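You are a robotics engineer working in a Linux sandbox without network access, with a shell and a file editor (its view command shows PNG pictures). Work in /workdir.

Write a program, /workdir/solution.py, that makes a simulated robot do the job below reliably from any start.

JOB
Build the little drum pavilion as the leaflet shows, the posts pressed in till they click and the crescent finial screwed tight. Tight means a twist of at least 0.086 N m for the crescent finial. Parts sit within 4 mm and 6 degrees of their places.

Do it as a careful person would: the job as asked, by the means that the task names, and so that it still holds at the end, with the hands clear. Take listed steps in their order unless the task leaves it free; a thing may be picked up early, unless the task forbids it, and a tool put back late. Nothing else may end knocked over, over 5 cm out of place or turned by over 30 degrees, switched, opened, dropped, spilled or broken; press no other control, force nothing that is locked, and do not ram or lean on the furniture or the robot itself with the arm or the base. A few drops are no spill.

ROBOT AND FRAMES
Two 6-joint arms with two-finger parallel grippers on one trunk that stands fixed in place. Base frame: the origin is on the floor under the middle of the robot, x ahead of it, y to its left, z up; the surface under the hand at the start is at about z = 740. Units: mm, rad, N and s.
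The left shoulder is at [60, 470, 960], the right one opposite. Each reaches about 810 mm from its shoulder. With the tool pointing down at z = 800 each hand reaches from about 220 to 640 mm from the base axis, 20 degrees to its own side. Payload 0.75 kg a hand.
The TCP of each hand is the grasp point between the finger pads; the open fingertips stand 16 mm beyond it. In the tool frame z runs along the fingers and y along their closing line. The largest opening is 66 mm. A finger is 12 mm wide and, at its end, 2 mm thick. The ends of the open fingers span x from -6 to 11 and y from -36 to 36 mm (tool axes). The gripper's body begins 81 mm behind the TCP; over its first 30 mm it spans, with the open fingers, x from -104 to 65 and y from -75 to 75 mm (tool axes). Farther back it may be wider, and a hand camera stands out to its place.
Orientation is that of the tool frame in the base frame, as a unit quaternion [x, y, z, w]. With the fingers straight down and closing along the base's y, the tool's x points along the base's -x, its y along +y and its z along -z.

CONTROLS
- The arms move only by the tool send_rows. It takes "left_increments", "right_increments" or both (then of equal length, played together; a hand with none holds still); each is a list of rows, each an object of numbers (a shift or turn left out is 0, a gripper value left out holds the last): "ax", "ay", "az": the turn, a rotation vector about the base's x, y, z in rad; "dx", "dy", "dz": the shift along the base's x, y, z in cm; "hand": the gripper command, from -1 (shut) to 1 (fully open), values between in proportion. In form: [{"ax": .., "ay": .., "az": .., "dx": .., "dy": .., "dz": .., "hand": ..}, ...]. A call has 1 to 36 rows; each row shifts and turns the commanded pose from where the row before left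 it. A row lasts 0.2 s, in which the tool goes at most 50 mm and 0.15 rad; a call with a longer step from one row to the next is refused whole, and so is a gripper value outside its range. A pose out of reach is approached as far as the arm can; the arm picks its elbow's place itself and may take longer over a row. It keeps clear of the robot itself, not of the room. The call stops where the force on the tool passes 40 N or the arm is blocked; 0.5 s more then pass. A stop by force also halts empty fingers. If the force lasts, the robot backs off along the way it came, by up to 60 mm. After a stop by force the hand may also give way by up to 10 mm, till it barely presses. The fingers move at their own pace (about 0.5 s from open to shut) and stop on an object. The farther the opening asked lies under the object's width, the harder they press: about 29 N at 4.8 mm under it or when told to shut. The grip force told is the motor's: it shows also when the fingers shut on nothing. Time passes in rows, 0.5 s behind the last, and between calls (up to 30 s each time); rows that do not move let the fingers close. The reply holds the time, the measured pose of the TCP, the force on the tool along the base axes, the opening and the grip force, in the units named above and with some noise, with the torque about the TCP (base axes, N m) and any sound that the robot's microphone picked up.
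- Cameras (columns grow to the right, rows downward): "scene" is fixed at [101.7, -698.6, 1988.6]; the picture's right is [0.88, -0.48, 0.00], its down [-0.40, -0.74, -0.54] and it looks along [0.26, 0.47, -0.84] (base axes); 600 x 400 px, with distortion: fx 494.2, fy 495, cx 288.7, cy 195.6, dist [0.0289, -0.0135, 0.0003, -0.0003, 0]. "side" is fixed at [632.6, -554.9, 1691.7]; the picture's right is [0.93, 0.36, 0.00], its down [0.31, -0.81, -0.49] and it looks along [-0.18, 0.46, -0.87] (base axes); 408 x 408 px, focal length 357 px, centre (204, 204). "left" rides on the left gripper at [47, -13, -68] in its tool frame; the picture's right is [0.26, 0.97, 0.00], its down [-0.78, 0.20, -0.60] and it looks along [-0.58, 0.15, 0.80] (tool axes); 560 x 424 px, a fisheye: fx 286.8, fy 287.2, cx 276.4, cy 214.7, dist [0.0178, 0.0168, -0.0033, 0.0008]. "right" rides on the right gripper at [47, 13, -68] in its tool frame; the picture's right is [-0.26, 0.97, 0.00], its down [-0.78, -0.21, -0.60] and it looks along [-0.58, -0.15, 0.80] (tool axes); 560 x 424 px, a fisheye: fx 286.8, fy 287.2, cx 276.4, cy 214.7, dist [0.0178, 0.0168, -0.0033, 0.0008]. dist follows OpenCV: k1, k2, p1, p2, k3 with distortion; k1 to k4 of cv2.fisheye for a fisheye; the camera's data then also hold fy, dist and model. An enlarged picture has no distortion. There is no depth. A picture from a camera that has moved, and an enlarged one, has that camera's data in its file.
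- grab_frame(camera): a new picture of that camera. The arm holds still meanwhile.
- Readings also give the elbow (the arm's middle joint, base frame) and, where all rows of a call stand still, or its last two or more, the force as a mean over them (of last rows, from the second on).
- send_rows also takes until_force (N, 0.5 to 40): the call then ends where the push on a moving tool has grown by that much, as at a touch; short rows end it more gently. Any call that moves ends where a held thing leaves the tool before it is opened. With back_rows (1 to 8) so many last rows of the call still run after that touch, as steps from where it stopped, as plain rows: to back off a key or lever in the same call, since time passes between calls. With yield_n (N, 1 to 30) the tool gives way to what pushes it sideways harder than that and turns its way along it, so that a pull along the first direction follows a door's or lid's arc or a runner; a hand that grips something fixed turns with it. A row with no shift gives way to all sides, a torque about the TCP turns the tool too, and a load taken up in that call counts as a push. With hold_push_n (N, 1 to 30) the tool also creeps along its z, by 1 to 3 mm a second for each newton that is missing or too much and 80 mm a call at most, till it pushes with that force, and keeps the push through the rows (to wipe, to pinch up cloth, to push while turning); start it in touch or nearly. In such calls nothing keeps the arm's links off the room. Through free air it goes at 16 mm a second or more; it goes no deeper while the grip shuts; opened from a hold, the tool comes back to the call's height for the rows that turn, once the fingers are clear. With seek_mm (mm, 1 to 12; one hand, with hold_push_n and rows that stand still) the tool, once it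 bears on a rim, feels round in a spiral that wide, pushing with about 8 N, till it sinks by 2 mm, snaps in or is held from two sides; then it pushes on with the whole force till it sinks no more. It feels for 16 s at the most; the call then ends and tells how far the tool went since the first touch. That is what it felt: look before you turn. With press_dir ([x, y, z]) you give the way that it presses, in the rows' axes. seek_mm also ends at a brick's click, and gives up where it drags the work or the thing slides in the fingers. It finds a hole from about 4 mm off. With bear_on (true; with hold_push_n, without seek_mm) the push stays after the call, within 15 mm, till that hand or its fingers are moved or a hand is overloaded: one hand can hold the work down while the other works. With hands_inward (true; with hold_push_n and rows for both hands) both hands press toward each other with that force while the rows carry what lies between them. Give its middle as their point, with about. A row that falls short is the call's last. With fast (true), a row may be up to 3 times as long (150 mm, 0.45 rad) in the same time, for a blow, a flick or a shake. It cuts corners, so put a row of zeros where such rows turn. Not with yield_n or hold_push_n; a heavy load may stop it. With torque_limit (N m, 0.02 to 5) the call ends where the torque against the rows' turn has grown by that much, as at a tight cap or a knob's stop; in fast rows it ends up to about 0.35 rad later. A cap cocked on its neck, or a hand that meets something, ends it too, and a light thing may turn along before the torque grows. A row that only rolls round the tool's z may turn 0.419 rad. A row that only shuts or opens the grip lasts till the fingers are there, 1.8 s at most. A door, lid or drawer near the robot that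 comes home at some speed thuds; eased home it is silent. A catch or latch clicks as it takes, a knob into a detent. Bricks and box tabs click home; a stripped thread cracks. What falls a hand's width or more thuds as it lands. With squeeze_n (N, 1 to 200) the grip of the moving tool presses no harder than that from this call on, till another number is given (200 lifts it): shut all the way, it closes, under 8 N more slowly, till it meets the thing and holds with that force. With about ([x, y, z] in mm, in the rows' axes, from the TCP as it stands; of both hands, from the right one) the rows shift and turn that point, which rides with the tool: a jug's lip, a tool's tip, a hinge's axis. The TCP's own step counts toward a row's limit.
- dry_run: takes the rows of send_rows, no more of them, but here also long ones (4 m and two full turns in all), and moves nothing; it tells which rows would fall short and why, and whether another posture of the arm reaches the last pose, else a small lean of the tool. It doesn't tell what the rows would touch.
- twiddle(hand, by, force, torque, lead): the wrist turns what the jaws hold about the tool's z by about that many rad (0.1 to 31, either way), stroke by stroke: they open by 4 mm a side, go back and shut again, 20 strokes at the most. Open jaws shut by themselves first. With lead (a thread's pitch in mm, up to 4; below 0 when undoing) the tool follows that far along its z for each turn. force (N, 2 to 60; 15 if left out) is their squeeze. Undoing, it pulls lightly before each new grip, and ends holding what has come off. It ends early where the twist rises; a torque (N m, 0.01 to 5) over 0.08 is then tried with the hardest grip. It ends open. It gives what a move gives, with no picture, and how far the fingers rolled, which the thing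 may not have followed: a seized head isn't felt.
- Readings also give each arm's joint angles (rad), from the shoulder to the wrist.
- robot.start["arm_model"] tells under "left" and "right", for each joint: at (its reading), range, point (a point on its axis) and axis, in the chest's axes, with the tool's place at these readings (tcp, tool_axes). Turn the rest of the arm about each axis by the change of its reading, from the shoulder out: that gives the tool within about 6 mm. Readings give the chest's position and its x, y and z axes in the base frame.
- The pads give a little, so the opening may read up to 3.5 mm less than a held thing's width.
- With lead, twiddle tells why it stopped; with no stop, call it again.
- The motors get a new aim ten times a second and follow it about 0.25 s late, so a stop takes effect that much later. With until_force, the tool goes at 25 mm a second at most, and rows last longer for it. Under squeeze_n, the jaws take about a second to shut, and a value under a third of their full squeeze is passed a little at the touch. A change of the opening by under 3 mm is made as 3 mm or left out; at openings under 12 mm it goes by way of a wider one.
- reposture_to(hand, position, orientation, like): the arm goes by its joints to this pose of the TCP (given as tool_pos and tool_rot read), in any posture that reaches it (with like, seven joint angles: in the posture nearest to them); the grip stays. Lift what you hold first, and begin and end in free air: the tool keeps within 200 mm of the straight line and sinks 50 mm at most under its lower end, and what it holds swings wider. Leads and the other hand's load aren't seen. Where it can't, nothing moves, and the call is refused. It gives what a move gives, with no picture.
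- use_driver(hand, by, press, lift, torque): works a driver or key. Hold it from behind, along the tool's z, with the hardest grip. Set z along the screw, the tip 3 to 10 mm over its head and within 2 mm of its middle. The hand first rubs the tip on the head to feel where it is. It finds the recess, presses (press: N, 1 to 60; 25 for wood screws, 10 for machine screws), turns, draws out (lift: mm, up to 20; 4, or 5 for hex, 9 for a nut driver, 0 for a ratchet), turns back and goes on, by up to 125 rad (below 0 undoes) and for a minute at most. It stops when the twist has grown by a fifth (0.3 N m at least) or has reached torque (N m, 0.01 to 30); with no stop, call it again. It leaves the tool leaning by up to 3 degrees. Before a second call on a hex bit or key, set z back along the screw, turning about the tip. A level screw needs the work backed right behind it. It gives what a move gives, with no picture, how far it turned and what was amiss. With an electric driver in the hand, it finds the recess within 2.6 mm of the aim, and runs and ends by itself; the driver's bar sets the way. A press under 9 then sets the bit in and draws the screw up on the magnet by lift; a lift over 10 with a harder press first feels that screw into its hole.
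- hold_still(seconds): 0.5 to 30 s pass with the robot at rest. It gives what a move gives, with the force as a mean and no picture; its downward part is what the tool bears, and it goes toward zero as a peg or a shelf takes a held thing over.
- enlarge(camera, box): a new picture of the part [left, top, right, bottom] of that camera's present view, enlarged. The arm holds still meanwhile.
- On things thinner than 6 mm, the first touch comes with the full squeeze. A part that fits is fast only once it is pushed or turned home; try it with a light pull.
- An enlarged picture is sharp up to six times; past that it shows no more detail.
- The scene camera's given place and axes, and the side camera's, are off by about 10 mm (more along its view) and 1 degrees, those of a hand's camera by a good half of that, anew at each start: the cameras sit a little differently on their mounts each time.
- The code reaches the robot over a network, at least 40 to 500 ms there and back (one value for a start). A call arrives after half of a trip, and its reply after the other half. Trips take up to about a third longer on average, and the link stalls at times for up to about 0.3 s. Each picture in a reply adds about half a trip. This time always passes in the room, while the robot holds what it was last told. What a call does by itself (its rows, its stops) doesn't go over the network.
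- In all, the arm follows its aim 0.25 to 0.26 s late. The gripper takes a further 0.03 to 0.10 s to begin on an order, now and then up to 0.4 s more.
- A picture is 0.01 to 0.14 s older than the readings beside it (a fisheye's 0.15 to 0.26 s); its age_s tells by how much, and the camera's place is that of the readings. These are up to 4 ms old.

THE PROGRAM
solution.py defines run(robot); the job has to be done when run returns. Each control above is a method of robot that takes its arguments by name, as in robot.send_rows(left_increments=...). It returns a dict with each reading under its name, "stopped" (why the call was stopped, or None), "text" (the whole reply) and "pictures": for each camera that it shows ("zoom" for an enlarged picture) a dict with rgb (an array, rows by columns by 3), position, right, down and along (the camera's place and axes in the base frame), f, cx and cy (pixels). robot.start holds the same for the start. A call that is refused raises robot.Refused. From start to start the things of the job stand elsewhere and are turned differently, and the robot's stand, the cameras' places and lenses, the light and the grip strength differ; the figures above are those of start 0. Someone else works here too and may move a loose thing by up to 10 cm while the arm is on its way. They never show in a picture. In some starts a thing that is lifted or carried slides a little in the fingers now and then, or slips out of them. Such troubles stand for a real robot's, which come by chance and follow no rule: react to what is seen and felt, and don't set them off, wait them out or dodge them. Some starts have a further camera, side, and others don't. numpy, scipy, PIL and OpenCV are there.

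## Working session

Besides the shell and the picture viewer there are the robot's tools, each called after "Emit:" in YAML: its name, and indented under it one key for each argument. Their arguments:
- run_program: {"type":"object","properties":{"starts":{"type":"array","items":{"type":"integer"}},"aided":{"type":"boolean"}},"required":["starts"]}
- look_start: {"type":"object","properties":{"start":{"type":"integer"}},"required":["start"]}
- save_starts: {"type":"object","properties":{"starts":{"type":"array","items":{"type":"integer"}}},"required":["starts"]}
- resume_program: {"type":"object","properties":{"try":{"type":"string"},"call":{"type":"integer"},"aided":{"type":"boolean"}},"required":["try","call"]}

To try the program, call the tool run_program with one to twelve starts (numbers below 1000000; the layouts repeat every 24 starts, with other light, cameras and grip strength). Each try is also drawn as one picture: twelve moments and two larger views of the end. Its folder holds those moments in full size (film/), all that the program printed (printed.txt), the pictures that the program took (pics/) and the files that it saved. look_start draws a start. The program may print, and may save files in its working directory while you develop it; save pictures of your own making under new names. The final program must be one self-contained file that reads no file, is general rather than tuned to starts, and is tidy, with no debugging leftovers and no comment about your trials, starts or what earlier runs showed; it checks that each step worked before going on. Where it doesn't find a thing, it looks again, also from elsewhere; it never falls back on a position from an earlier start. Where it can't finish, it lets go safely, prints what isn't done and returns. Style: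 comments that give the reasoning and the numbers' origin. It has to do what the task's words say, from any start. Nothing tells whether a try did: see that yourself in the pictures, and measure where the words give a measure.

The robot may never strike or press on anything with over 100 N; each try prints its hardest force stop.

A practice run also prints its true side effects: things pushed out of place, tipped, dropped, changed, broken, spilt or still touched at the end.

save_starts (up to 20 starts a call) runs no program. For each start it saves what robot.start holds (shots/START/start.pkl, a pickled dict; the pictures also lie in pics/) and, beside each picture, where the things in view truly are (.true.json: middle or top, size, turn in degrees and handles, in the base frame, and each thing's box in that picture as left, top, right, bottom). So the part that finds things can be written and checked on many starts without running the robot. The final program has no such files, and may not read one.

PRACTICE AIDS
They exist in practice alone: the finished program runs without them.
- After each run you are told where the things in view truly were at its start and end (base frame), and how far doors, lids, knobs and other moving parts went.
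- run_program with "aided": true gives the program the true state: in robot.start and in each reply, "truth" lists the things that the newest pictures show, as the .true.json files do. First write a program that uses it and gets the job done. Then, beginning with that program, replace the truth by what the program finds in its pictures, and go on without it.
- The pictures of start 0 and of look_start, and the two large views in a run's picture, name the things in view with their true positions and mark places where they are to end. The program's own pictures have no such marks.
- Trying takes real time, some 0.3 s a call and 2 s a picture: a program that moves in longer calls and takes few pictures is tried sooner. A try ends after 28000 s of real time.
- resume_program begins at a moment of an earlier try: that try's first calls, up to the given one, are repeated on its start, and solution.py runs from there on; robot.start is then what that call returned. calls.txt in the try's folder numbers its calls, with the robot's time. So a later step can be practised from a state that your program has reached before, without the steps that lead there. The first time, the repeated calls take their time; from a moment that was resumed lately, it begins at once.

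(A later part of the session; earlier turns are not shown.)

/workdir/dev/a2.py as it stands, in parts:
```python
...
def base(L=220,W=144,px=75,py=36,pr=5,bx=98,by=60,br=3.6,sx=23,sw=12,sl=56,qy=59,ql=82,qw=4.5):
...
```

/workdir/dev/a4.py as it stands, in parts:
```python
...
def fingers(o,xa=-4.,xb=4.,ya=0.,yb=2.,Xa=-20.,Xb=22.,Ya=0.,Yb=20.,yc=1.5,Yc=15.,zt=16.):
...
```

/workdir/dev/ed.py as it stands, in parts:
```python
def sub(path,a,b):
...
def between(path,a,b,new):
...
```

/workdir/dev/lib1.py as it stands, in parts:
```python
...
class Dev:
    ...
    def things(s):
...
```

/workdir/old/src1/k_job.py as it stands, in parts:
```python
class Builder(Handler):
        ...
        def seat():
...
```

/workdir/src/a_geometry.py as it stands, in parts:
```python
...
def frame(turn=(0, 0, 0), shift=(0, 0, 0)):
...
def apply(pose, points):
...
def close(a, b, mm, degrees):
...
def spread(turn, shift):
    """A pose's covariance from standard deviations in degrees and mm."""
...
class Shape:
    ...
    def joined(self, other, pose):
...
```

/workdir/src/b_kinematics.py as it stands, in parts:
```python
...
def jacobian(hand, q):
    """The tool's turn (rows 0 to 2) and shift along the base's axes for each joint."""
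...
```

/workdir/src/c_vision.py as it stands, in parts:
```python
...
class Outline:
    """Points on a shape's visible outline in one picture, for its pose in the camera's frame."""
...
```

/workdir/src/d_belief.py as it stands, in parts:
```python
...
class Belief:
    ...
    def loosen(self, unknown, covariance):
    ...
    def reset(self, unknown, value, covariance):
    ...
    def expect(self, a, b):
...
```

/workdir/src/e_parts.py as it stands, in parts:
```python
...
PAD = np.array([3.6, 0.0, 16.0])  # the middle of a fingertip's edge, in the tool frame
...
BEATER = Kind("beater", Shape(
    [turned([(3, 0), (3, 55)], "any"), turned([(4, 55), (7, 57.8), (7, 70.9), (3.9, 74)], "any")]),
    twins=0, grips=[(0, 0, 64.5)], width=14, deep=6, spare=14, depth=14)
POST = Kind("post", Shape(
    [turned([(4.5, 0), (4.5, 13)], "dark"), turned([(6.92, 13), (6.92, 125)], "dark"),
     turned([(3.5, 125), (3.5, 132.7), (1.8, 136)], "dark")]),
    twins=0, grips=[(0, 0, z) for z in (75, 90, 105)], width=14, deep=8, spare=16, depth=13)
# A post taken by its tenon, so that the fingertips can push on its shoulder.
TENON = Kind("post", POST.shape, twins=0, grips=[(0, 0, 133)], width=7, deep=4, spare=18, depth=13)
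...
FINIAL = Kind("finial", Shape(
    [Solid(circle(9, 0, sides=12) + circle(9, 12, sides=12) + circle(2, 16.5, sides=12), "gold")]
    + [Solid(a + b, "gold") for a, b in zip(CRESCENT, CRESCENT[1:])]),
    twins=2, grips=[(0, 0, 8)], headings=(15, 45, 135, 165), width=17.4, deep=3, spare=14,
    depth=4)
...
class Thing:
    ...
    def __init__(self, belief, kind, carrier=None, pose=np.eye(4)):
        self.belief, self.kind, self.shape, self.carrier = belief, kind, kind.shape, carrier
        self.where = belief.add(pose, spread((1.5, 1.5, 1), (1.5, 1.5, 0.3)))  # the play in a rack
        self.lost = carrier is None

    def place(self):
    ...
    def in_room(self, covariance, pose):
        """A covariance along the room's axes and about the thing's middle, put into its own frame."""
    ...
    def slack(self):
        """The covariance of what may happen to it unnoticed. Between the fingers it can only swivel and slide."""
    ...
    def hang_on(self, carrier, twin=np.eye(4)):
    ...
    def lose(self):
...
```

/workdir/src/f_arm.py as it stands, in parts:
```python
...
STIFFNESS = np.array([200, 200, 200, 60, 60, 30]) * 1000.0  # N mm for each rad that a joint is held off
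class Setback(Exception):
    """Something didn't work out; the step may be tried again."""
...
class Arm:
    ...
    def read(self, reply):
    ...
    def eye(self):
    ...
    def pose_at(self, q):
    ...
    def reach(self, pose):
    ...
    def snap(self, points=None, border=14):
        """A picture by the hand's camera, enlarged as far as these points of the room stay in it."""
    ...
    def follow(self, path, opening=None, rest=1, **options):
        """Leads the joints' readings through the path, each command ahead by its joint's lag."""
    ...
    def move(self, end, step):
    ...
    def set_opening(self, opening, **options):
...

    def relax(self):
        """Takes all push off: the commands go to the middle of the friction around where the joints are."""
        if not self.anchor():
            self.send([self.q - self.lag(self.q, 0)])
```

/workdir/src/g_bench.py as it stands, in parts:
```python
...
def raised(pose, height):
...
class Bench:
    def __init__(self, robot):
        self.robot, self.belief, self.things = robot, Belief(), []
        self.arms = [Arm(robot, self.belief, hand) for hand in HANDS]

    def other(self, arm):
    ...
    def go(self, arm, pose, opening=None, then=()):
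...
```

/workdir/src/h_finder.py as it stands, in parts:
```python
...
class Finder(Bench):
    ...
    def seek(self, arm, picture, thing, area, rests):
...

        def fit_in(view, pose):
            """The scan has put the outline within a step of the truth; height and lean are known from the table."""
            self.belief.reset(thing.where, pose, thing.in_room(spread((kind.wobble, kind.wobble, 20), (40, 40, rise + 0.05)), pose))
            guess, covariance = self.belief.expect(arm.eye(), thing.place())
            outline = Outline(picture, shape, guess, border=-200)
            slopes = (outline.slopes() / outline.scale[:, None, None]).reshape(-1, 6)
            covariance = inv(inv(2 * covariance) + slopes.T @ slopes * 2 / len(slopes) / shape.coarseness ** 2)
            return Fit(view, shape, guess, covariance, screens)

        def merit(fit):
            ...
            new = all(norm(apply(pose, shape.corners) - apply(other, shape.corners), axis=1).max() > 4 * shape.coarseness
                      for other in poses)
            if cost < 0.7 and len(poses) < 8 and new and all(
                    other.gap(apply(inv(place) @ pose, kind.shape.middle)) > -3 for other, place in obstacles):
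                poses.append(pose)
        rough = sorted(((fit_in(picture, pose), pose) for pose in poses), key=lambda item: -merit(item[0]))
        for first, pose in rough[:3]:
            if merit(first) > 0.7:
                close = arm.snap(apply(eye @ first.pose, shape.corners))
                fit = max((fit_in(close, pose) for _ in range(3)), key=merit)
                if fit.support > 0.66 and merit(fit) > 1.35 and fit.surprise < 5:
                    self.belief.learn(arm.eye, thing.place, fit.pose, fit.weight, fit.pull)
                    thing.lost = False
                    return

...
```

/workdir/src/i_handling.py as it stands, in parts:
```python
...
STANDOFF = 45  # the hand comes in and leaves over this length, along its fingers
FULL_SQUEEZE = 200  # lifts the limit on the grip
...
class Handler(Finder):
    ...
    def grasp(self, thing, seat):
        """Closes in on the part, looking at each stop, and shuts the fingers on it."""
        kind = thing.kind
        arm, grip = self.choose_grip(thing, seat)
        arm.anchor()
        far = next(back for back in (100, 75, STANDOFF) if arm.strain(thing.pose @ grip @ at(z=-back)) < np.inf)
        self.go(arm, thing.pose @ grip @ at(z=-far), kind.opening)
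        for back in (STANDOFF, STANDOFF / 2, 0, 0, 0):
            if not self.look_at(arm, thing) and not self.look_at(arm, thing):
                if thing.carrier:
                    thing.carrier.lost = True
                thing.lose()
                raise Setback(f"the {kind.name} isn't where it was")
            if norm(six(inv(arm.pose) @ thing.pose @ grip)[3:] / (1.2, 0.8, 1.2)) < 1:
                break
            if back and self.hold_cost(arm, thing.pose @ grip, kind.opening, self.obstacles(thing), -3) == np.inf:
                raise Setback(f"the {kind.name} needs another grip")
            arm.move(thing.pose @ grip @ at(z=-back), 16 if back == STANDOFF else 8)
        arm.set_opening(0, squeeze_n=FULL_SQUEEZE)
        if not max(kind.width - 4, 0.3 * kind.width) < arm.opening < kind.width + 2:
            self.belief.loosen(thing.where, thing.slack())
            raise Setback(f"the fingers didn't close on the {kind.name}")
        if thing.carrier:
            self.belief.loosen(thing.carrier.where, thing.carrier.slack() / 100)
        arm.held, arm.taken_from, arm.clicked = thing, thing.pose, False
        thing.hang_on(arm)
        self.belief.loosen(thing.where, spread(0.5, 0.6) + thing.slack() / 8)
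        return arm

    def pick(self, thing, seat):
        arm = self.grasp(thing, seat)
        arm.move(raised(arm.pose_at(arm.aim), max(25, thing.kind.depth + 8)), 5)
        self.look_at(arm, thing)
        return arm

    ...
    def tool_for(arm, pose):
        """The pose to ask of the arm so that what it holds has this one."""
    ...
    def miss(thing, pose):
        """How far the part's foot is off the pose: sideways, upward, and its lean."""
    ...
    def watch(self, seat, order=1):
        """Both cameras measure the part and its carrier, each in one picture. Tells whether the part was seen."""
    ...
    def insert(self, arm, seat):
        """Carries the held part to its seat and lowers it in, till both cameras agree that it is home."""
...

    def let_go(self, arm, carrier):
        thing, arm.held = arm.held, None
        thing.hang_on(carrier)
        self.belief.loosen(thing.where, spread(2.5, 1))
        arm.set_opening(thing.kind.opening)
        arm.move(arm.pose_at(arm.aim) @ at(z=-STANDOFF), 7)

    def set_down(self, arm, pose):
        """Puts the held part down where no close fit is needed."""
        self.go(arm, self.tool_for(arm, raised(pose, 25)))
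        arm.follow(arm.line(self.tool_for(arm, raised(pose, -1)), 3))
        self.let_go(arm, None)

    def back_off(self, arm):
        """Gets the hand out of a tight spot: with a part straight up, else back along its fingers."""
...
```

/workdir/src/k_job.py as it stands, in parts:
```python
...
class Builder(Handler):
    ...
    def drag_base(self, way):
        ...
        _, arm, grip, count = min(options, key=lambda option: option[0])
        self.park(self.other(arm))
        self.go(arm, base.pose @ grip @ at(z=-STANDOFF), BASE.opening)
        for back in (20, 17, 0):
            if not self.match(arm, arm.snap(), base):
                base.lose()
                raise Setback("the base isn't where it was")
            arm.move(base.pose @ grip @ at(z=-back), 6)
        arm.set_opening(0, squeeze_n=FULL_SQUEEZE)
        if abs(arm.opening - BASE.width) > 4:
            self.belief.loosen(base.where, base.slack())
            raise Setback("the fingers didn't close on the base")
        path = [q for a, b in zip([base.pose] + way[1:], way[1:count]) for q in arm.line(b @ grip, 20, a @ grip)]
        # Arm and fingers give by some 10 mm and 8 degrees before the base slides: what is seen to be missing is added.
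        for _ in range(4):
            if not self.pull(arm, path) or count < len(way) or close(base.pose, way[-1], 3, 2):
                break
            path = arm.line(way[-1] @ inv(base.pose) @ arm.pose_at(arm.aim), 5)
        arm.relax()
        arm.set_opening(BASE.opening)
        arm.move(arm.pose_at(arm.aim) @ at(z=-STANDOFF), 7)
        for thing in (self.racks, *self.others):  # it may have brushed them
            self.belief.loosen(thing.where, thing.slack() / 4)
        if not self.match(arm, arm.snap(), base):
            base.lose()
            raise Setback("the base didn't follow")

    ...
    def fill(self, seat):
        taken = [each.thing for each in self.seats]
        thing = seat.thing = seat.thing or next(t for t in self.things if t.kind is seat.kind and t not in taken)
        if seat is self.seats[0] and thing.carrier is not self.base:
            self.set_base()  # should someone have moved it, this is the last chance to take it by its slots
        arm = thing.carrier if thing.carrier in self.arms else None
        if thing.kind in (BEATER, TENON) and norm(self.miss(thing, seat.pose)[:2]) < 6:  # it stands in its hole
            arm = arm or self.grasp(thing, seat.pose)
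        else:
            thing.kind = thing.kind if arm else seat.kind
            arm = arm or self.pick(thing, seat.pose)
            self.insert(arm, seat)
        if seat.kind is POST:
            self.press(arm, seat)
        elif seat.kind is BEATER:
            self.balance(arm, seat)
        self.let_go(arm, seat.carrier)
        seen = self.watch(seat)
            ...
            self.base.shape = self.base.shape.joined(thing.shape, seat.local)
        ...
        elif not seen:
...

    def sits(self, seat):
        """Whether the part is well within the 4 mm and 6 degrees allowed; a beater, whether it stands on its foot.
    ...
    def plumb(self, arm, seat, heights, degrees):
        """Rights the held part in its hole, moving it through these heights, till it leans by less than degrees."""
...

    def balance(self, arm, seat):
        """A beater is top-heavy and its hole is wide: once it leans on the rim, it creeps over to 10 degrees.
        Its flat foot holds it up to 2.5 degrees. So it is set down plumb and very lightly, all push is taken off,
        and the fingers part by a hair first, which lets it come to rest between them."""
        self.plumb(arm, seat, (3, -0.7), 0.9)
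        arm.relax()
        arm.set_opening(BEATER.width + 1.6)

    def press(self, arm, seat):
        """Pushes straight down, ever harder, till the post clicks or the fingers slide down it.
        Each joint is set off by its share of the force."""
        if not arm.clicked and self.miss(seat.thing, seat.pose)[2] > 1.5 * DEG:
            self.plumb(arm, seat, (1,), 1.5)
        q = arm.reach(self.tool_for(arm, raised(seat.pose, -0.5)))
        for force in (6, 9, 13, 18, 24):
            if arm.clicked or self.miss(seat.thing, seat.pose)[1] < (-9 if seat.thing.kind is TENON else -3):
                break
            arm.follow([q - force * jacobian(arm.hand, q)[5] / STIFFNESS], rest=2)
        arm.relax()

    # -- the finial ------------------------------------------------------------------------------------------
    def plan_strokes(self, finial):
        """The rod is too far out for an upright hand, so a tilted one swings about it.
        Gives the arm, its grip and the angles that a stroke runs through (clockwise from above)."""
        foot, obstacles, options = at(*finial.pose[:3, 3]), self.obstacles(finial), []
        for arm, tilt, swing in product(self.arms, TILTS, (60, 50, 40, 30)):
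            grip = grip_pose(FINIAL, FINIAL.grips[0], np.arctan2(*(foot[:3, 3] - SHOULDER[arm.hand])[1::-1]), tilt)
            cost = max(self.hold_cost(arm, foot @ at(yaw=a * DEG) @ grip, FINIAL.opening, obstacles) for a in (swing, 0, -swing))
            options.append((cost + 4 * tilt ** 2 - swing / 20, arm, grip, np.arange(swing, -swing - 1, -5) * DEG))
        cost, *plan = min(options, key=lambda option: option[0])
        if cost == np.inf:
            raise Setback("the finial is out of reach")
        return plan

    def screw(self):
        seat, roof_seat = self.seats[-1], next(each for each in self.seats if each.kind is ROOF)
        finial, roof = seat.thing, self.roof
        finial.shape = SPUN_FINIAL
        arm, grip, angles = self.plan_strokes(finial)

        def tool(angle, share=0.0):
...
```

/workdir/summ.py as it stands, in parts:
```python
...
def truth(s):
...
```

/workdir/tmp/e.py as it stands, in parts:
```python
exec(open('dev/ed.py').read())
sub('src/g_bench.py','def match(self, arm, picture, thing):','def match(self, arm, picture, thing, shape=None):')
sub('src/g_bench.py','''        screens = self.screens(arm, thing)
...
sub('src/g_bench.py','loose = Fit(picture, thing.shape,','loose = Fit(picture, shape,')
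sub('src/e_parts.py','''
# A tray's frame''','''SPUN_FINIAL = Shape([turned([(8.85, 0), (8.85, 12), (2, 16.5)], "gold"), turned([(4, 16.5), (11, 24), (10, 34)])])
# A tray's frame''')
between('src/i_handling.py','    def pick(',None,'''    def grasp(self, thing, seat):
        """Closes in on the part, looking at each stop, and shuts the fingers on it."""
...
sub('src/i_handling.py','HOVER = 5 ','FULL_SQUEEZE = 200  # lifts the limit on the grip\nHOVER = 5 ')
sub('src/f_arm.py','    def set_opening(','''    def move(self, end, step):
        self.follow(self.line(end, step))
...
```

```bash
cd /workdir && n=$(grep -n ">>> put in a beam" runs/031_start28/out.txt | sed -n 1p | cut -d: -f1); sed -n "$((n-8)),$((n))p" runs/031_start28/out.txt | grep " beam " | cut -c1-170; n=$(grep -n ">>> put in a finial" runs/031_start32/out.txt | sed -n 1p | cut -d: -f1);  grep " finial " runs/031_start32/out.txt | head -3| sed 's/ [0-9.]*\/[0-9.]* / /g; s/ [0-9.]*\/[0-9.]* / /g; s/  */ /g' | cut -c1-170; for r in runs/031*; do echo -n "$(grep -c "pull/drag_base" $r/out.txt)/$(grep -c "go/drag_base" $r/out.txt) "; done; cat src/c_vision.py
```

```text
  v438 r beam ok 0.86/134/1.0 d [-0.6  0.1  0.1 -0.4 -0.4 -0.2] true[ 352 -277  754] y-93 T0 err[-8.9  1.6  0.4]
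  v440 r beam NO 0.00/0/0.0 0.29/67/4.3 d [ 0.0 -0.0 -0.0  0.0  0.0 -0.0] true[ 301 -306  754] y-98 T0 err[42.1 30.6  0.4]
  v441 r beam NO 0.00/0/0.0 0.00/0/0.0 d [ 0.0 -0.0 -0.0  0.0  0.0 -0.0] true[ 301 -306  754] y-98 T0 err[42.1 30.6  0.4]
>>> put in a beam: the beam isn't where it was
 seek v28 r finial found 1s 0.00/0.00 0.00/0.00 0.70/0.74/1.1* 0.70/0.74/1.1* 0.70/0.74/1.1* [ 1.4 0.6 165.9 402.2 -297.9 747.0] true[ 404 -297 765] y45 T0 err[-1.5 -0.9 
STEP put in a finial 597 t808
 v600 r finial ok 0.58/80/0.5 0.58/79/0.4 d [ 0.0 -0.1 -1.1 0.1 1.1 0.3] true[ 404 -297 765] y45 T0 err[ 1.4 -0.1 0.5]
2/1 2/1 4/2 3/1 3/1 3/1 4/1 3/1 4/1 3/1 # ---------------------------------------------------------------------------
# Pictures, and the fitting of a shape's outline to their edges
# ---------------------------------------------------------------------------
# A tone weighs the logarithms of red, green and blue so that a thing scores higher than its
# surroundings. Only differences across an edge are used: exposure and colour cast cancel.
# The second number is the least difference that counts as an edge; the wood's grain stays under it.
TONES = {
    "dark": ((-0.5, -0.4, -0.1), 0.20),
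    "green": ((-1.0, 1.0, 0.0), 0.14),
    "red": ((1.0, -1.2, 0.0), 0.16),
    "gold": ((0.6, 0.3, -1.0), 0.16),
    "pale": ((-0.5, 0.9, 0.1), 0.07),
    "any": (None, 0.07),
}
DIRECTIONS = 16
DICE = np.random.default_rng(0)


class Picture:
    def __init__(self, data, camera):
        self.camera, self.rgb = camera, np.ascontiguousarray(data["rgb"])
        self.size = np.array(self.rgb.shape[1::-1])
        self.focal = np.array([data["f"], data.get("fy", data["f"])], float)
        self.centre = np.array([data["cx"], data["cy"]], float) - 0.5  # told from the corner of the first pixel
        self.model, self.dist = data.get("model"), np.array(data.get("dist", np.zeros(5)), float)
        self.told = np.eye(4)
        axes = np.array([data["right"], data["down"], data["along"]]).T
        self.told[:3, :3], self.told[:3, 3] = Rotation.from_matrix(axes).as_matrix(), data["position"]
        # The 12 grey levels keep the grain of nearly black pixels out of the logarithm.
        self.log = np.log(cv2.GaussianBlur(np.float32(self.rgb), (0, 0), 0.8) + 12)
        self.light = cv2.GaussianBlur(255 * (np.float32(self.rgb) / 255) ** 2.2, (0, 0), 0.8)
        self.tables = {}

    def project(self, points):
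        """Pixels of points that are given in the camera's frame."""
        side, depth = points[..., :2], points[..., 2:]
        if self.model == "fisheye":
            radius = norm(side, axis=-1, keepdims=True) + 1e-9
            angle = np.minimum(np.arctan2(radius, depth), 1.6)
            flat = side / radius * angle * np.polyval(np.r_[self.dist[::-1], 1], angle ** 2)
        else:
            flat = side / np.maximum(depth, 1e-3)
            if self.model:  # the tangential terms stay under 0.2 px
                flat = flat * np.polyval([*self.dist[[4, 1, 0]], 1], np.minimum((flat ** 2).sum(-1, keepdims=True), 1))
        return self.centre + self.focal * flat

    def rays(self, pixels):
        """Unit rays in the camera's frame."""
        flat = (np.asarray(pixels, float) - self.centre) / self.focal
        seen = radius = norm(flat, axis=-1, keepdims=True) + 1e-9
        terms = np.r_[self.dist[::-1], 1] if self.model == "fisheye" else [*self.dist[[4, 1, 0]], 1]
        for _ in range(6):
            radius = seen / np.polyval(terms, radius ** 2)
        angle = radius if self.model == "fisheye" else np.arctan(radius)
        return np.concatenate([flat / seen * np.sin(angle), np.cos(angle)], -1)

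    def shows(self, pixels, border=4):
        inside = ((pixels > border) & (pixels < self.size - 1 - border)).all(-1)
        if self.model == "fisheye":  # the lens leaves the corners black
            inside &= norm((pixels - self.centre) / self.focal, axis=-1) < 1.1
        return inside

    def sample(self, image, pixels):
        pixels = pixels.astype(np.float32)
        return cv2.remap(image, pixels[..., 0], pixels[..., 1], cv2.INTER_LINEAR, borderMode=cv2.BORDER_REPLICATE)

    def distances(self, tone):
        """For each outward direction, every pixel's distance to the next edge of that tone."""
        if tone not in self.tables:
            weights, least = TONES[tone]
            # A step of height h, blurred as here, has a slope of about h / 3.2 a pixel; Sobel gives 8 times it.
            dx, dy = (cv2.Sobel(self.log, cv2.CV_32F, a, 1 - a) * (-0.4 / least) for a in (1, 0))
            if weights is None:
                best = np.argmax(dx ** 2 + dy ** 2, -1)[..., None]
                dx, dy = (np.take_along_axis(d, best, -1)[..., 0] for d in (dx, dy))
            else:
                dx, dy = dx @ np.float32(weights), dy @ np.float32(weights)
            rows, cols = np.nonzero(cv2.Canny(np.int16(dx * 100), np.int16(dy * 100), 80, 130, L2gradient=True))
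            angle = np.arctan2(dy[rows, cols], dx[rows, cols])
            tables = []
            for k in range(DIRECTIONS // (2 if weights is None else 1)):
                along = np.cos(angle - k * 2 * np.pi / DIRECTIONS)
                alike = (np.abs(along) if weights is None else along) > np.cos(24 * DEG)
                free = np.ones(dx.shape, np.uint8)
                free[rows[alike], cols[alike]] = 0
                tables.append(cv2.distanceTransform(free, cv2.DIST_L2, 3))
            self.tables[tone] = np.array(tables)
        return self.tables[tone]


class Outline:
    """Points on a shape's visible outline in one picture, for its pose in the camera's frame."""

    def __init__(self, picture, shape, pose, screens=(), count=260, border=4):
        eye = inv(pose)[:3, 3]
        pieces = [piece for piece in shape.solids + shape.rims if piece.tone]
        edges = [piece.outline(eye) for piece in pieces]
        owner = np.repeat(np.arange(len(pieces)), [len(e) for e in edges])
        edges = np.vstack(edges)
        along = edges[:, 1] - edges[:, 0]
        # About one point for each pixel at first; they are thinned out once the hidden ones are gone.
        length = np.cumsum(norm(unit(edges[:, 1] - eye) - unit(edges[:, 0] - eye), axis=1)) * picture.focal[0]
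        marks = np.arange(0, length[-1], max(1.5, length[-1] / 3000))
        index = np.searchsorted(length, marks)
        share = (length[index] - marks) / (np.diff(length, prepend=0)[index] + 1e-9)
        points, along, owner = edges[index, 1] - share[:, None] * along[index], along[index], owner[index]
        keep = np.nonzero(picture.shows(picture.project(apply(pose, points)), border))[0]
        keep = keep[::len(keep) // (2 * count) + 1]
        tones = np.array([piece.tone for piece in pieces])
        for solid in shape.solids:
            entry = solid.entry(eye, points[keep], -0.05)
            hidden = entry < 0.999
            if solid.tone:  # an outline before a piece of the same stuff hardly shows
                alike = np.array([isinstance(p, Solid) and p is not solid and p.tone == solid.tone for p in pieces])
                hidden |= alike[owner[keep]] & np.isfinite(solid.entry(eye, points[keep], 0.1))
            keep = keep[~hidden]
        unscreened = len(keep)
        for screen, place, margin in screens:
            local = inv(place) @ pose
            touching = 1 - max(0.001, 3 * margin / norm(eye))  # what it stands on doesn't hide its foot
            for solid in screen.solids + [rim.patch for rim in screen.rims if rim.tone == "dark"]:
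                entry = solid.entry(apply(local, eye), apply(local, points[keep]), margin)
                keep = keep[np.where(tones[owner[keep]] == solid.tone, np.isinf(entry), entry > touching)]
        self.exposed = len(keep) / max(unscreened, 1)
        keep = keep[::len(keep) // count + 1]
        self.points, owner = points[keep], owner[keep]
        self.tones = tones[owner]
        outward = unit(np.cross(along[keep], self.points - eye))
        middles = np.array([piece.middle for piece in pieces])[owner]
        outward *= np.sign(((self.points - middles) * outward).sum(1))[:, None]
        self.pixels = picture.project(apply(pose, self.points))
        tangent = unit(picture.project(apply(pose, self.points + 0.05 * unit(along[keep]))) - self.pixels)
        self.normals = tangent[:, ::-1] * (1, -1)
        beyond = picture.project(apply(pose, self.points + 0.05 * outward)) - self.pixels
        self.normals *= np.sign((self.normals * beyond).sum(1))[:, None]
        self.scale = picture.focal[0] / norm(self.points - eye, axis=1)  # pixels for each mm
        self.picture, self.pose = picture, pose

    def slopes(self):
        """How the pixels move with a nudge of the pose: points x 2 x 6."""
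        steps = np.diag([1e-4] * 3 + [1e-2] * 3)
        moved = [self.picture.project(apply(self.pose @ nudge(step), self.points)) for step in steps]
        return np.stack([(pixels - self.pixels) / step.sum() for pixels, step in zip(moved, steps)], -1)

    def misses(self, pixels):
        """Distances to the next fitting edge, for many trial outlines at once."""
        width, height = self.picture.size
        cols, rows = np.rint(pixels[..., 0]).astype(int), np.rint(pixels[..., 1]).astype(int)
        spots = rows.clip(0, height - 1) * width + cols.clip(0, width - 1)
        heading = np.rint(np.arctan2(self.normals[:, 1], self.normals[:, 0]) * DIRECTIONS / (2 * np.pi)).astype(int)
        result = np.empty(spots.shape, np.float32)
        for tone in set(self.tones):
            tables, mine = self.picture.distances(tone), self.tones == tone
            result[..., mine] = tables.ravel()[spots[..., mine] + heading[mine] % len(tables) * width * height]
        return result

    def offsets(self, reach):
        """How far outward of each point the best edge lies, finer than a pixel (nan: there is none)."""
        steps = np.arange(-reach - 3, reach + 4)
        line = self.pixels[:, None] + steps[:, None] * self.normals[:, None]
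        beside = (self.normals[:, ::-1] * (1, -1))[:, None]
        log, light = (sum(self.picture.sample(image, line + k * beside) for k in (-1, 0, 1)) / 3
                      for image in (self.picture.log, self.picture.light))
        drop = log[:, :-4] - log[:, 4:]
        strength = np.empty(drop.shape[:2])
        for tone in set(self.tones):
            (weights, least), mine = TONES[tone], self.tones == tone
            strength[mine] = (np.abs(drop[mine]).max(-1) if weights is None else drop[mine] @ weights) / least
        # A lens blurs light, not grey levels: placed by the latter, an edge would lie 0.3 px to the dark side.
        slope = norm(light[:, 1:-3] - light[:, 3:-1], axis=-1)
        before, here, after = slope[:, :-2], slope[:, 1:-1], slope[:, 2:]
        peak = (here >= before) & (here > after) & (strength[:, 1:-1] > 0.8)
        place = steps[3:-3] + 0.5 * (after - before) / np.maximum(2 * here - before - after, 1e-6)
        merit = np.where(peak, np.minimum(strength[:, 1:-1], 4) / (1 + (2 * steps[3:-3] / reach) ** 2), 0)
        best = merit.argmax(1)
        each = np.arange(len(best))
        return np.where(merit[each, best] > 0, place[each, best], np.nan)


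def search(outline, covariance):
    """The nudge, within the covariance, that lays the outline on most edges: a shrinking random search."""
    slopes = outline.slopes() @ np.linalg.cholesky(covariance + 1e-12 * np.eye(6))
    _, sizes, axes = np.linalg.svd(slopes.reshape(-1, 6), full_matrices=False)
    sizes = sizes / np.sqrt(len(slopes))  # pixels for one standard deviation along each axis
    if sizes[0] < 1.2:
        return np.zeros(6)
    slopes = (slopes @ axes.T).reshape(-1, 6).astype(np.float32)
    trials = DICE.normal(size=(2500, 6)) * np.where(sizes > sizes[0] / 4, 1.25, 0.6)
    reach = max(sizes[0] / 2, 3)
    shares = (outline.tones[:, None] == outline.tones).sum(1) ** -0.5  # a small mark, such as a hole, tells much
    shares /= shares.sum()
    while True:
        pixels = outline.pixels.astype(np.float32) + (np.float32(trials) @ slopes.T).reshape(len(trials), -1, 2)
        cost = np.minimum(outline.misses(pixels) / reach, 1) @ shares + 0.005 * (trials ** 2).sum(1)
        best = trials[np.argsort(cost)[:40]]
        if reach < 2.5:
            return np.linalg.cholesky(covariance + 1e-12 * np.eye(6)) @ axes.T @ best[0]
        reach *= 0.7
        scatter = np.minimum(0.4 * reach / (sizes + 1e-9), 0.6) * DICE.uniform(0.3, 1.3, (600, 1))
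        trials = np.vstack([best, best[(40 * DICE.random(600) ** 2).astype(int)] + DICE.normal(size=(600, 6)) * scatter])


def scan(picture, eye, shape, rest, turn, middle, reach):
    """Slides a resting shape over the table around middle, and turns it. Gives (cost, pose) where edges fit it."""
    step, tile = shape.coarseness, 100  # within a tile the shape looks much the same
    side = np.arange(step / 2, tile, step) - tile / 2
    shifts = np.array([(x, y, 0) for x in side for y in side], np.float32)
    count = int(np.ceil(2 * reach / tile))
    tiles, found = (np.arange(count) - (count - 1) / 2) * tile, []
    for x, y, yaw in product(middle[0] + tiles, middle[1] + tiles, np.arange(0, turn + 1e-6, 2 * step / shape.radius)):
        pose = at(x, y, 0, yaw) @ rest
        outline = Outline(picture, shape, inv(eye) @ pose, count=70, border=-200)
        if len(outline.points) < 15:
            continue
        pixels = picture.project(np.float32(apply(outline.pose, outline.points) + (shifts @ eye[:3, :3])[:, None]))
        misses = np.minimum(outline.misses(pixels) / (2 * step * outline.scale), 1)
        costs = np.where(picture.shows(pixels), misses, 0.8).mean(1)
        for _ in range(2):  # two of a kind may lie side by side
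            best = costs.argmin()
            found.append((costs[best], at(*shifts[best]) @ pose))
            costs[norm(shifts - shifts[best], axis=1) < 4 * step] = 1
    return found


class Fit:
    """A shape's pose in a camera's frame, fitted from a guess and the guess's covariance.

    support is the share of the outline that lies on edges; weakest, the share of its worst tone that lies near any.
    weight and pull tell what the picture alone says of a nudge d of the fitted pose: it costs d.weight.d / 2 - pull.d.
    """

    def __init__(self, picture, shape, guess, covariance, screens=()):
        self.pose, self.count, self.support, self.weakest, self.surprise = guess, 0, 0.0, 0.0, 0.0
        self.outline = Outline(picture, shape, guess, screens, count=150)
        if len(self.outline.points) < 15:
            return
        self.pose = guess @ nudge(search(self.outline, covariance))
        prior = inv(covariance + 1e-12 * np.eye(6))
        for reach in (8, 5, 3, 2):
            self.outline = outline = Outline(picture, shape, self.pose, screens)
            offsets = outline.offsets(reach) if len(outline.points) else np.zeros(0)
            found = np.isfinite(offsets)
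            if found.sum() < 12:
                return
            slopes = np.einsum("ni,nij->nj", outline.normals, outline.slopes())[found]
            # An edge is good to half a pixel and the shapes to 0.12 mm; neighbours err alike,
            # so a whole outline counts as about 30 separate measurements.
            error = np.hypot(0.5, 0.12 * outline.scale[found])
            offsets, step, moved = offsets[found], np.zeros(6), six(inv(guess) @ self.pose)
            for slack in (reach, reach / 2, 1, 1):
                rest = offsets - slopes @ step
                trust = min(1, 30 / len(found)) / error ** 2 / (1 + (rest / (1.5 * slack * error)) ** 2) ** 2
                self.weight = (slopes.T * trust) @ slopes
                step = np.linalg.solve(self.weight + prior, (slopes.T * trust) @ offsets - prior @ moved)
            rest = offsets - slopes @ step
            self.pose, self.pull = self.pose @ nudge(step), (slopes.T * trust) @ rest
        found[found] = np.abs(rest) < 2.2 * error
        self.count, self.support = found.sum(), found.mean()
        near = np.isfinite(outline.offsets(4))
        groups = [near[outline.tones == tone] for tone in set(outline.tones)]
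        self.weakest = min(group.mean() for group in groups + [near] if len(group) >= 12)
        moved = six(inv(guess) @ self.pose)
        self.surprise = np.sqrt(moved @ prior @ moved)
```

```bash
cd /workdir && export OMP_NUM_THREADS=1 OPENBLAS_NUM_THREADS=1 && python3 - <<'E'
exec(open('dev/ed.py').read())
between('src/e_parts.py',"# A post taken by its tenon","BEAM = ","""TENON_GRIP, TENON_WIDTH = 133, 7  # where the pin on a post's top is pinched
""")
between('src/i_handling.py',"""                if thing.carrier:
                    thing.carrier.lost = True""","""                raise Setback(f"the {kind.name} isn't where""","""                thing.misses += 1  # one in a rack has most likely gone along with the tray
                (thing.carrier if thing.carrier and thing.misses < 3 else thing).lose()
""")
between('src/i_handling.py',"""        arm.set_opening(0, squeeze_n=FULL_SQUEEZE)""","    def pick(self","""        self.pinch(arm, thing, kind.width)
        return arm

    def pinch(self, arm, thing, width):
        arm.set_opening(0, squeeze_n=FULL_SQUEEZE)
        if not max(width - 4, 0.3 * width) < arm.opening < width + 2:
            self.belief.loosen(thing.where, thing.slack())
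            raise Setback(f"the fingers didn't close on the {thing.kind.name}")
        if thing.carrier:
            self.belief.loosen(thing.carrier.where, thing.carrier.slack() / 100)
        arm.held, arm.taken_from, arm.clicked = thing, thing.pose, False
        thing.hang_on(arm)
        self.belief.loosen(thing.where, spread(0.5, 0.6) + thing.slack() / 8)

    def regrip(self, arm, seat, grip, width):
        \"\"\"Takes hold again of the part that stands in its seat between the open fingers.\"\"\"
        for _ in range(4):
            if close(arm.pose, seat.thing.pose @ grip, 1.6, 5):
                break
            arm.move(seat.thing.pose @ grip, 4)
            self.watch(seat)
        self.pinch(arm, seat.thing, width)

""")
between('src/i_handling.py',"    def let_go(self","    def set_down","""    def let_go(self, arm, carrier):
        thing, arm.held = arm.held, None
        thing.hang_on(carrier)
        self.belief.loosen(thing.where, spread(2.5, 1))
        arm.set_opening(thing.kind.opening)

    @staticmethod
    def withdraw(arm):
        arm.move(arm.pose_at(arm.aim) @ at(z=-STANDOFF), 7)

""")
sub('src/i_handling.py',"""        self.let_go(arm, None)
""","""        self.let_go(arm, None)
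        self.withdraw(arm)
""")
sub('src/e_parts.py',"        self.lost = carrier is None\n","        self.lost, self.misses = carrier is None, 0\n")
s=open('src/k_job.py').read(); s=s.replace("arm.move(arm.pose_at(arm.aim) @ at(z=-STANDOFF), 7)","self.withdraw(arm)"); open('src/k_job.py','w').write(s)
between('src/k_job.py',"""        if thing.kind in (BEATER, TENON)""","    def sits(self","""        if seat.kind in (BEATER, POST) and norm(self.miss(thing, seat.pose)[:2]) < 6:  # it stands in its hole
            arm = arm or self.grasp(thing, seat.pose)
        else:
            arm = arm or self.pick(thing, seat.pose)
            self.insert(arm, seat)
        if seat.kind is POST:
            self.press_home(arm, seat)
        elif seat.kind is BEATER:
            self.balance(arm, seat)
        else:
            self.let_go(arm, seat.carrier)
        with suppress(Setback):
            self.withdraw(arm)
        if thing in self.fixed:
            return
        if not self.watch(seat) and not self.watch(seat):
            thing.lose()
            raise Setback(f"the {seat.kind.name} didn't stay")
        if not self.sits(seat):
            raise Setback(f"the {seat.kind.name} sits askew")

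""")
between('src/k_job.py',"""    def balance(self""","    # -- the finial","""    def balance(self, arm, seat):
        \"\"\"A beater is top-heavy and its hole is wide: it stands plumb on its foot, or else creeps over to
        10 degrees. So it is set down lightly, all push is taken off, and the fingers part by a hair first.
        The jolt of letting go may tip it even so; then it is taken again.\"\"\"
        grip = inv(seat.thing.where.value)
        for attempt in range(10):
            if attempt:
                self.regrip(arm, seat, grip, BEATER.width)
            self.plumb(arm, seat, (3, -0.7), 0.9)
            arm.relax()
            arm.set_opening(BEATER.width + 1.6)
            self.let_go(arm, seat.carrier)
            arm.wait(3)  # it tips slowly
            if not self.watch(seat) or self.sits(seat):
                return

    def press_home(self, arm, seat):
        \"\"\"The click takes about 15 N, and a weak grip slides down the post at less.
        The post is then taken by its tenon, where the fingertips can push on its shoulder.\"\"\"
        post = seat.thing
        turn = frame(six(inv(post.where.value))[:3])
        self.press(arm, seat, 3)
        if not arm.clicked:
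            self.regrip(arm, seat, raised(turn, TENON_GRIP) @ at(*(4 * UP - PAD)), TENON_WIDTH)
            self.press(arm, seat, 9)
        if not arm.clicked:
            raise Setback("the post didn't click")
        # It is one with the base now, and shows the cameras where that is.
        self.base.shape = self.base.shape.joined(post.shape, seat.local)
        self.things.remove(post)
        self.fixed.append(post)

    def press(self, arm, seat, slide):
        \"\"\"Pushes straight down, ever harder, till the post clicks or the fingers have slid that far. Then lets go.
        For the push, each joint is set off by its share of the force.\"\"\"
        if not arm.clicked and self.miss(seat.thing, seat.pose)[2] > 1.5 * DEG:
            self.plumb(arm, seat, (1,), 1.5)
        q = arm.reach(self.tool_for(arm, raised(seat.pose, -0.5)))
        for force in (6, 9, 13, 18, 24):
            if arm.clicked or self.miss(seat.thing, seat.pose)[1] < -slide:
                break
            arm.follow([q - force * jacobian(arm.hand, q)[5] / STIFFNESS], rest=2)
        arm.relax()
        self.let_go(arm, seat.carrier)
        self.belief.reset(seat.thing.where, seat.local, spread(2.5, 1))

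""")
sub('src/f_arm.py',"""    def relax(self):""","""    def wait(self, seconds):
        self.read(self.robot.hold_still(seconds=seconds))

    def relax(self):""")
sub('src/g_bench.py',"""        self.robot, self.belief, self.things = robot, Belief(), []
""","""        self.robot, self.belief = robot, Belief()
        self.things, self.fixed = [], []  # fixed: parts that have become one with their carrier
""")
sub('src/h_finder.py',"""                close = arm.snap(apply(eye @ first.pose, shape.corners))
                fit = max((fit_in(close, pose) for _ in range(3)), key=merit)
                if fit.support > 0.66 and merit(fit) > 1.35 and fit.surprise < 5:
""","""                enlarged = arm.snap(apply(eye @ first.pose, shape.corners))
                # The scan is too coarse to tell which way the crescent faces.
                yaws = np.arange(0, 180, 15) * DEG if kind is FINIAL else np.zeros(3)
                fit, pose = max(((fit_in(enlarged, each), each) for each in (pose @ at(yaw=yaw) for yaw in yaws)),
                                key=lambda item: merit(item[0]))
                suppose(pose)
                if fit.support > 0.66 and merit(fit) > 1.35 and fit.surprise < 5 and all(
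                        norm((eye @ fit.pose - other.pose)[:3, 3]) > 15 for other in self.things + self.fixed
                        if other.kind is kind and other.known):
""")
between('src/h_finder.py',"        def fit_in(view, pose):","            outline = Outline(picture, shape, guess, border","""        def suppose(pose):
            \"\"\"Height and lean are known from the table.\"\"\"
            covariance = thing.in_room(spread((kind.wobble, kind.wobble, 20), (40, 40, rise + 0.05)), pose)
            self.belief.reset(thing.where, pose, covariance)

        def fit_in(view, pose):
            \"\"\"The scan has put the outline within a step of the truth.\"\"\"
            suppose(pose)
            guess, covariance = self.belief.expect(arm.eye(), thing.place())
""")
E
grep -n "TENON\|close(" src/*.py | cut -c1-120; cat > dev/t8.py <<'E'
# always use the tenon for every other post
_press=Builder.press
def press(b,arm,seat,slide):
    _press(b,arm,seat,-50 if slide==3 else slide)
Builder.press=press
E
./mk.sh shim t8
```

```text
src/a_geometry.py:65:def close(a, b, mm, degrees):
src/e_parts.py:76:TENON_GRIP, TENON_WIDTH = 133, 7  # where the pin on a post's top is pinched
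src/i_handling.py:98:            if close(arm.pose, seat.thing.pose @ grip, 1.6, 5):
src/k_job.py:108:        if close(start, goal, 12, 6):
src/k_job.py:156:            if not self.pull(arm, path) or count < len(way) or close(base.pose, way[-1], 3, 2):
src/k_job.py:249:            self.regrip(arm, seat, raised(turn, TENON_GRIP) @ at(*(4 * UP - PAD)), TENON_WIDTH)
```

```bash
cd /workdir && ls && cat mk.sh && wc -l src/*.py && cat dev/t8.py
```

```text
L.sh
dev
mk.sh
old
pics
runs
shots
solution.py
src
start0
summ.py
tmp
v.sh
#!/bin/bash
# mk.sh            -> final file;  mk.sh shim [aid t1 ...] -> with dev additions
cd /workdir
python3 - "$@" <<'PY'
import glob,sys
s='\n\n'.join(open(f).read() for f in sorted(glob.glob('src/[a-y]_*.py')))
for n in sys.argv[1:]: s+='\n'+open(f'dev/{n}.py').read()
compile(s,'solution.py','exec'); open('solution.py','w').write(s)
PY
  184 src/a_geometry.py
   62 src/b_kinematics.py
  263 src/c_vision.py
   83 src/d_belief.py
  186 src/e_parts.py
  197 src/f_arm.py
  178 src/g_bench.py
  107 src/h_finder.py
  217 src/i_handling.py
  374 src/k_job.py
 1851 total
# always use the tenon for every other post
_press=Builder.press
def press(b,arm,seat,slide):
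    _press(b,arm,seat,-50 if slide==3 else slide)
Builder.press=press
```

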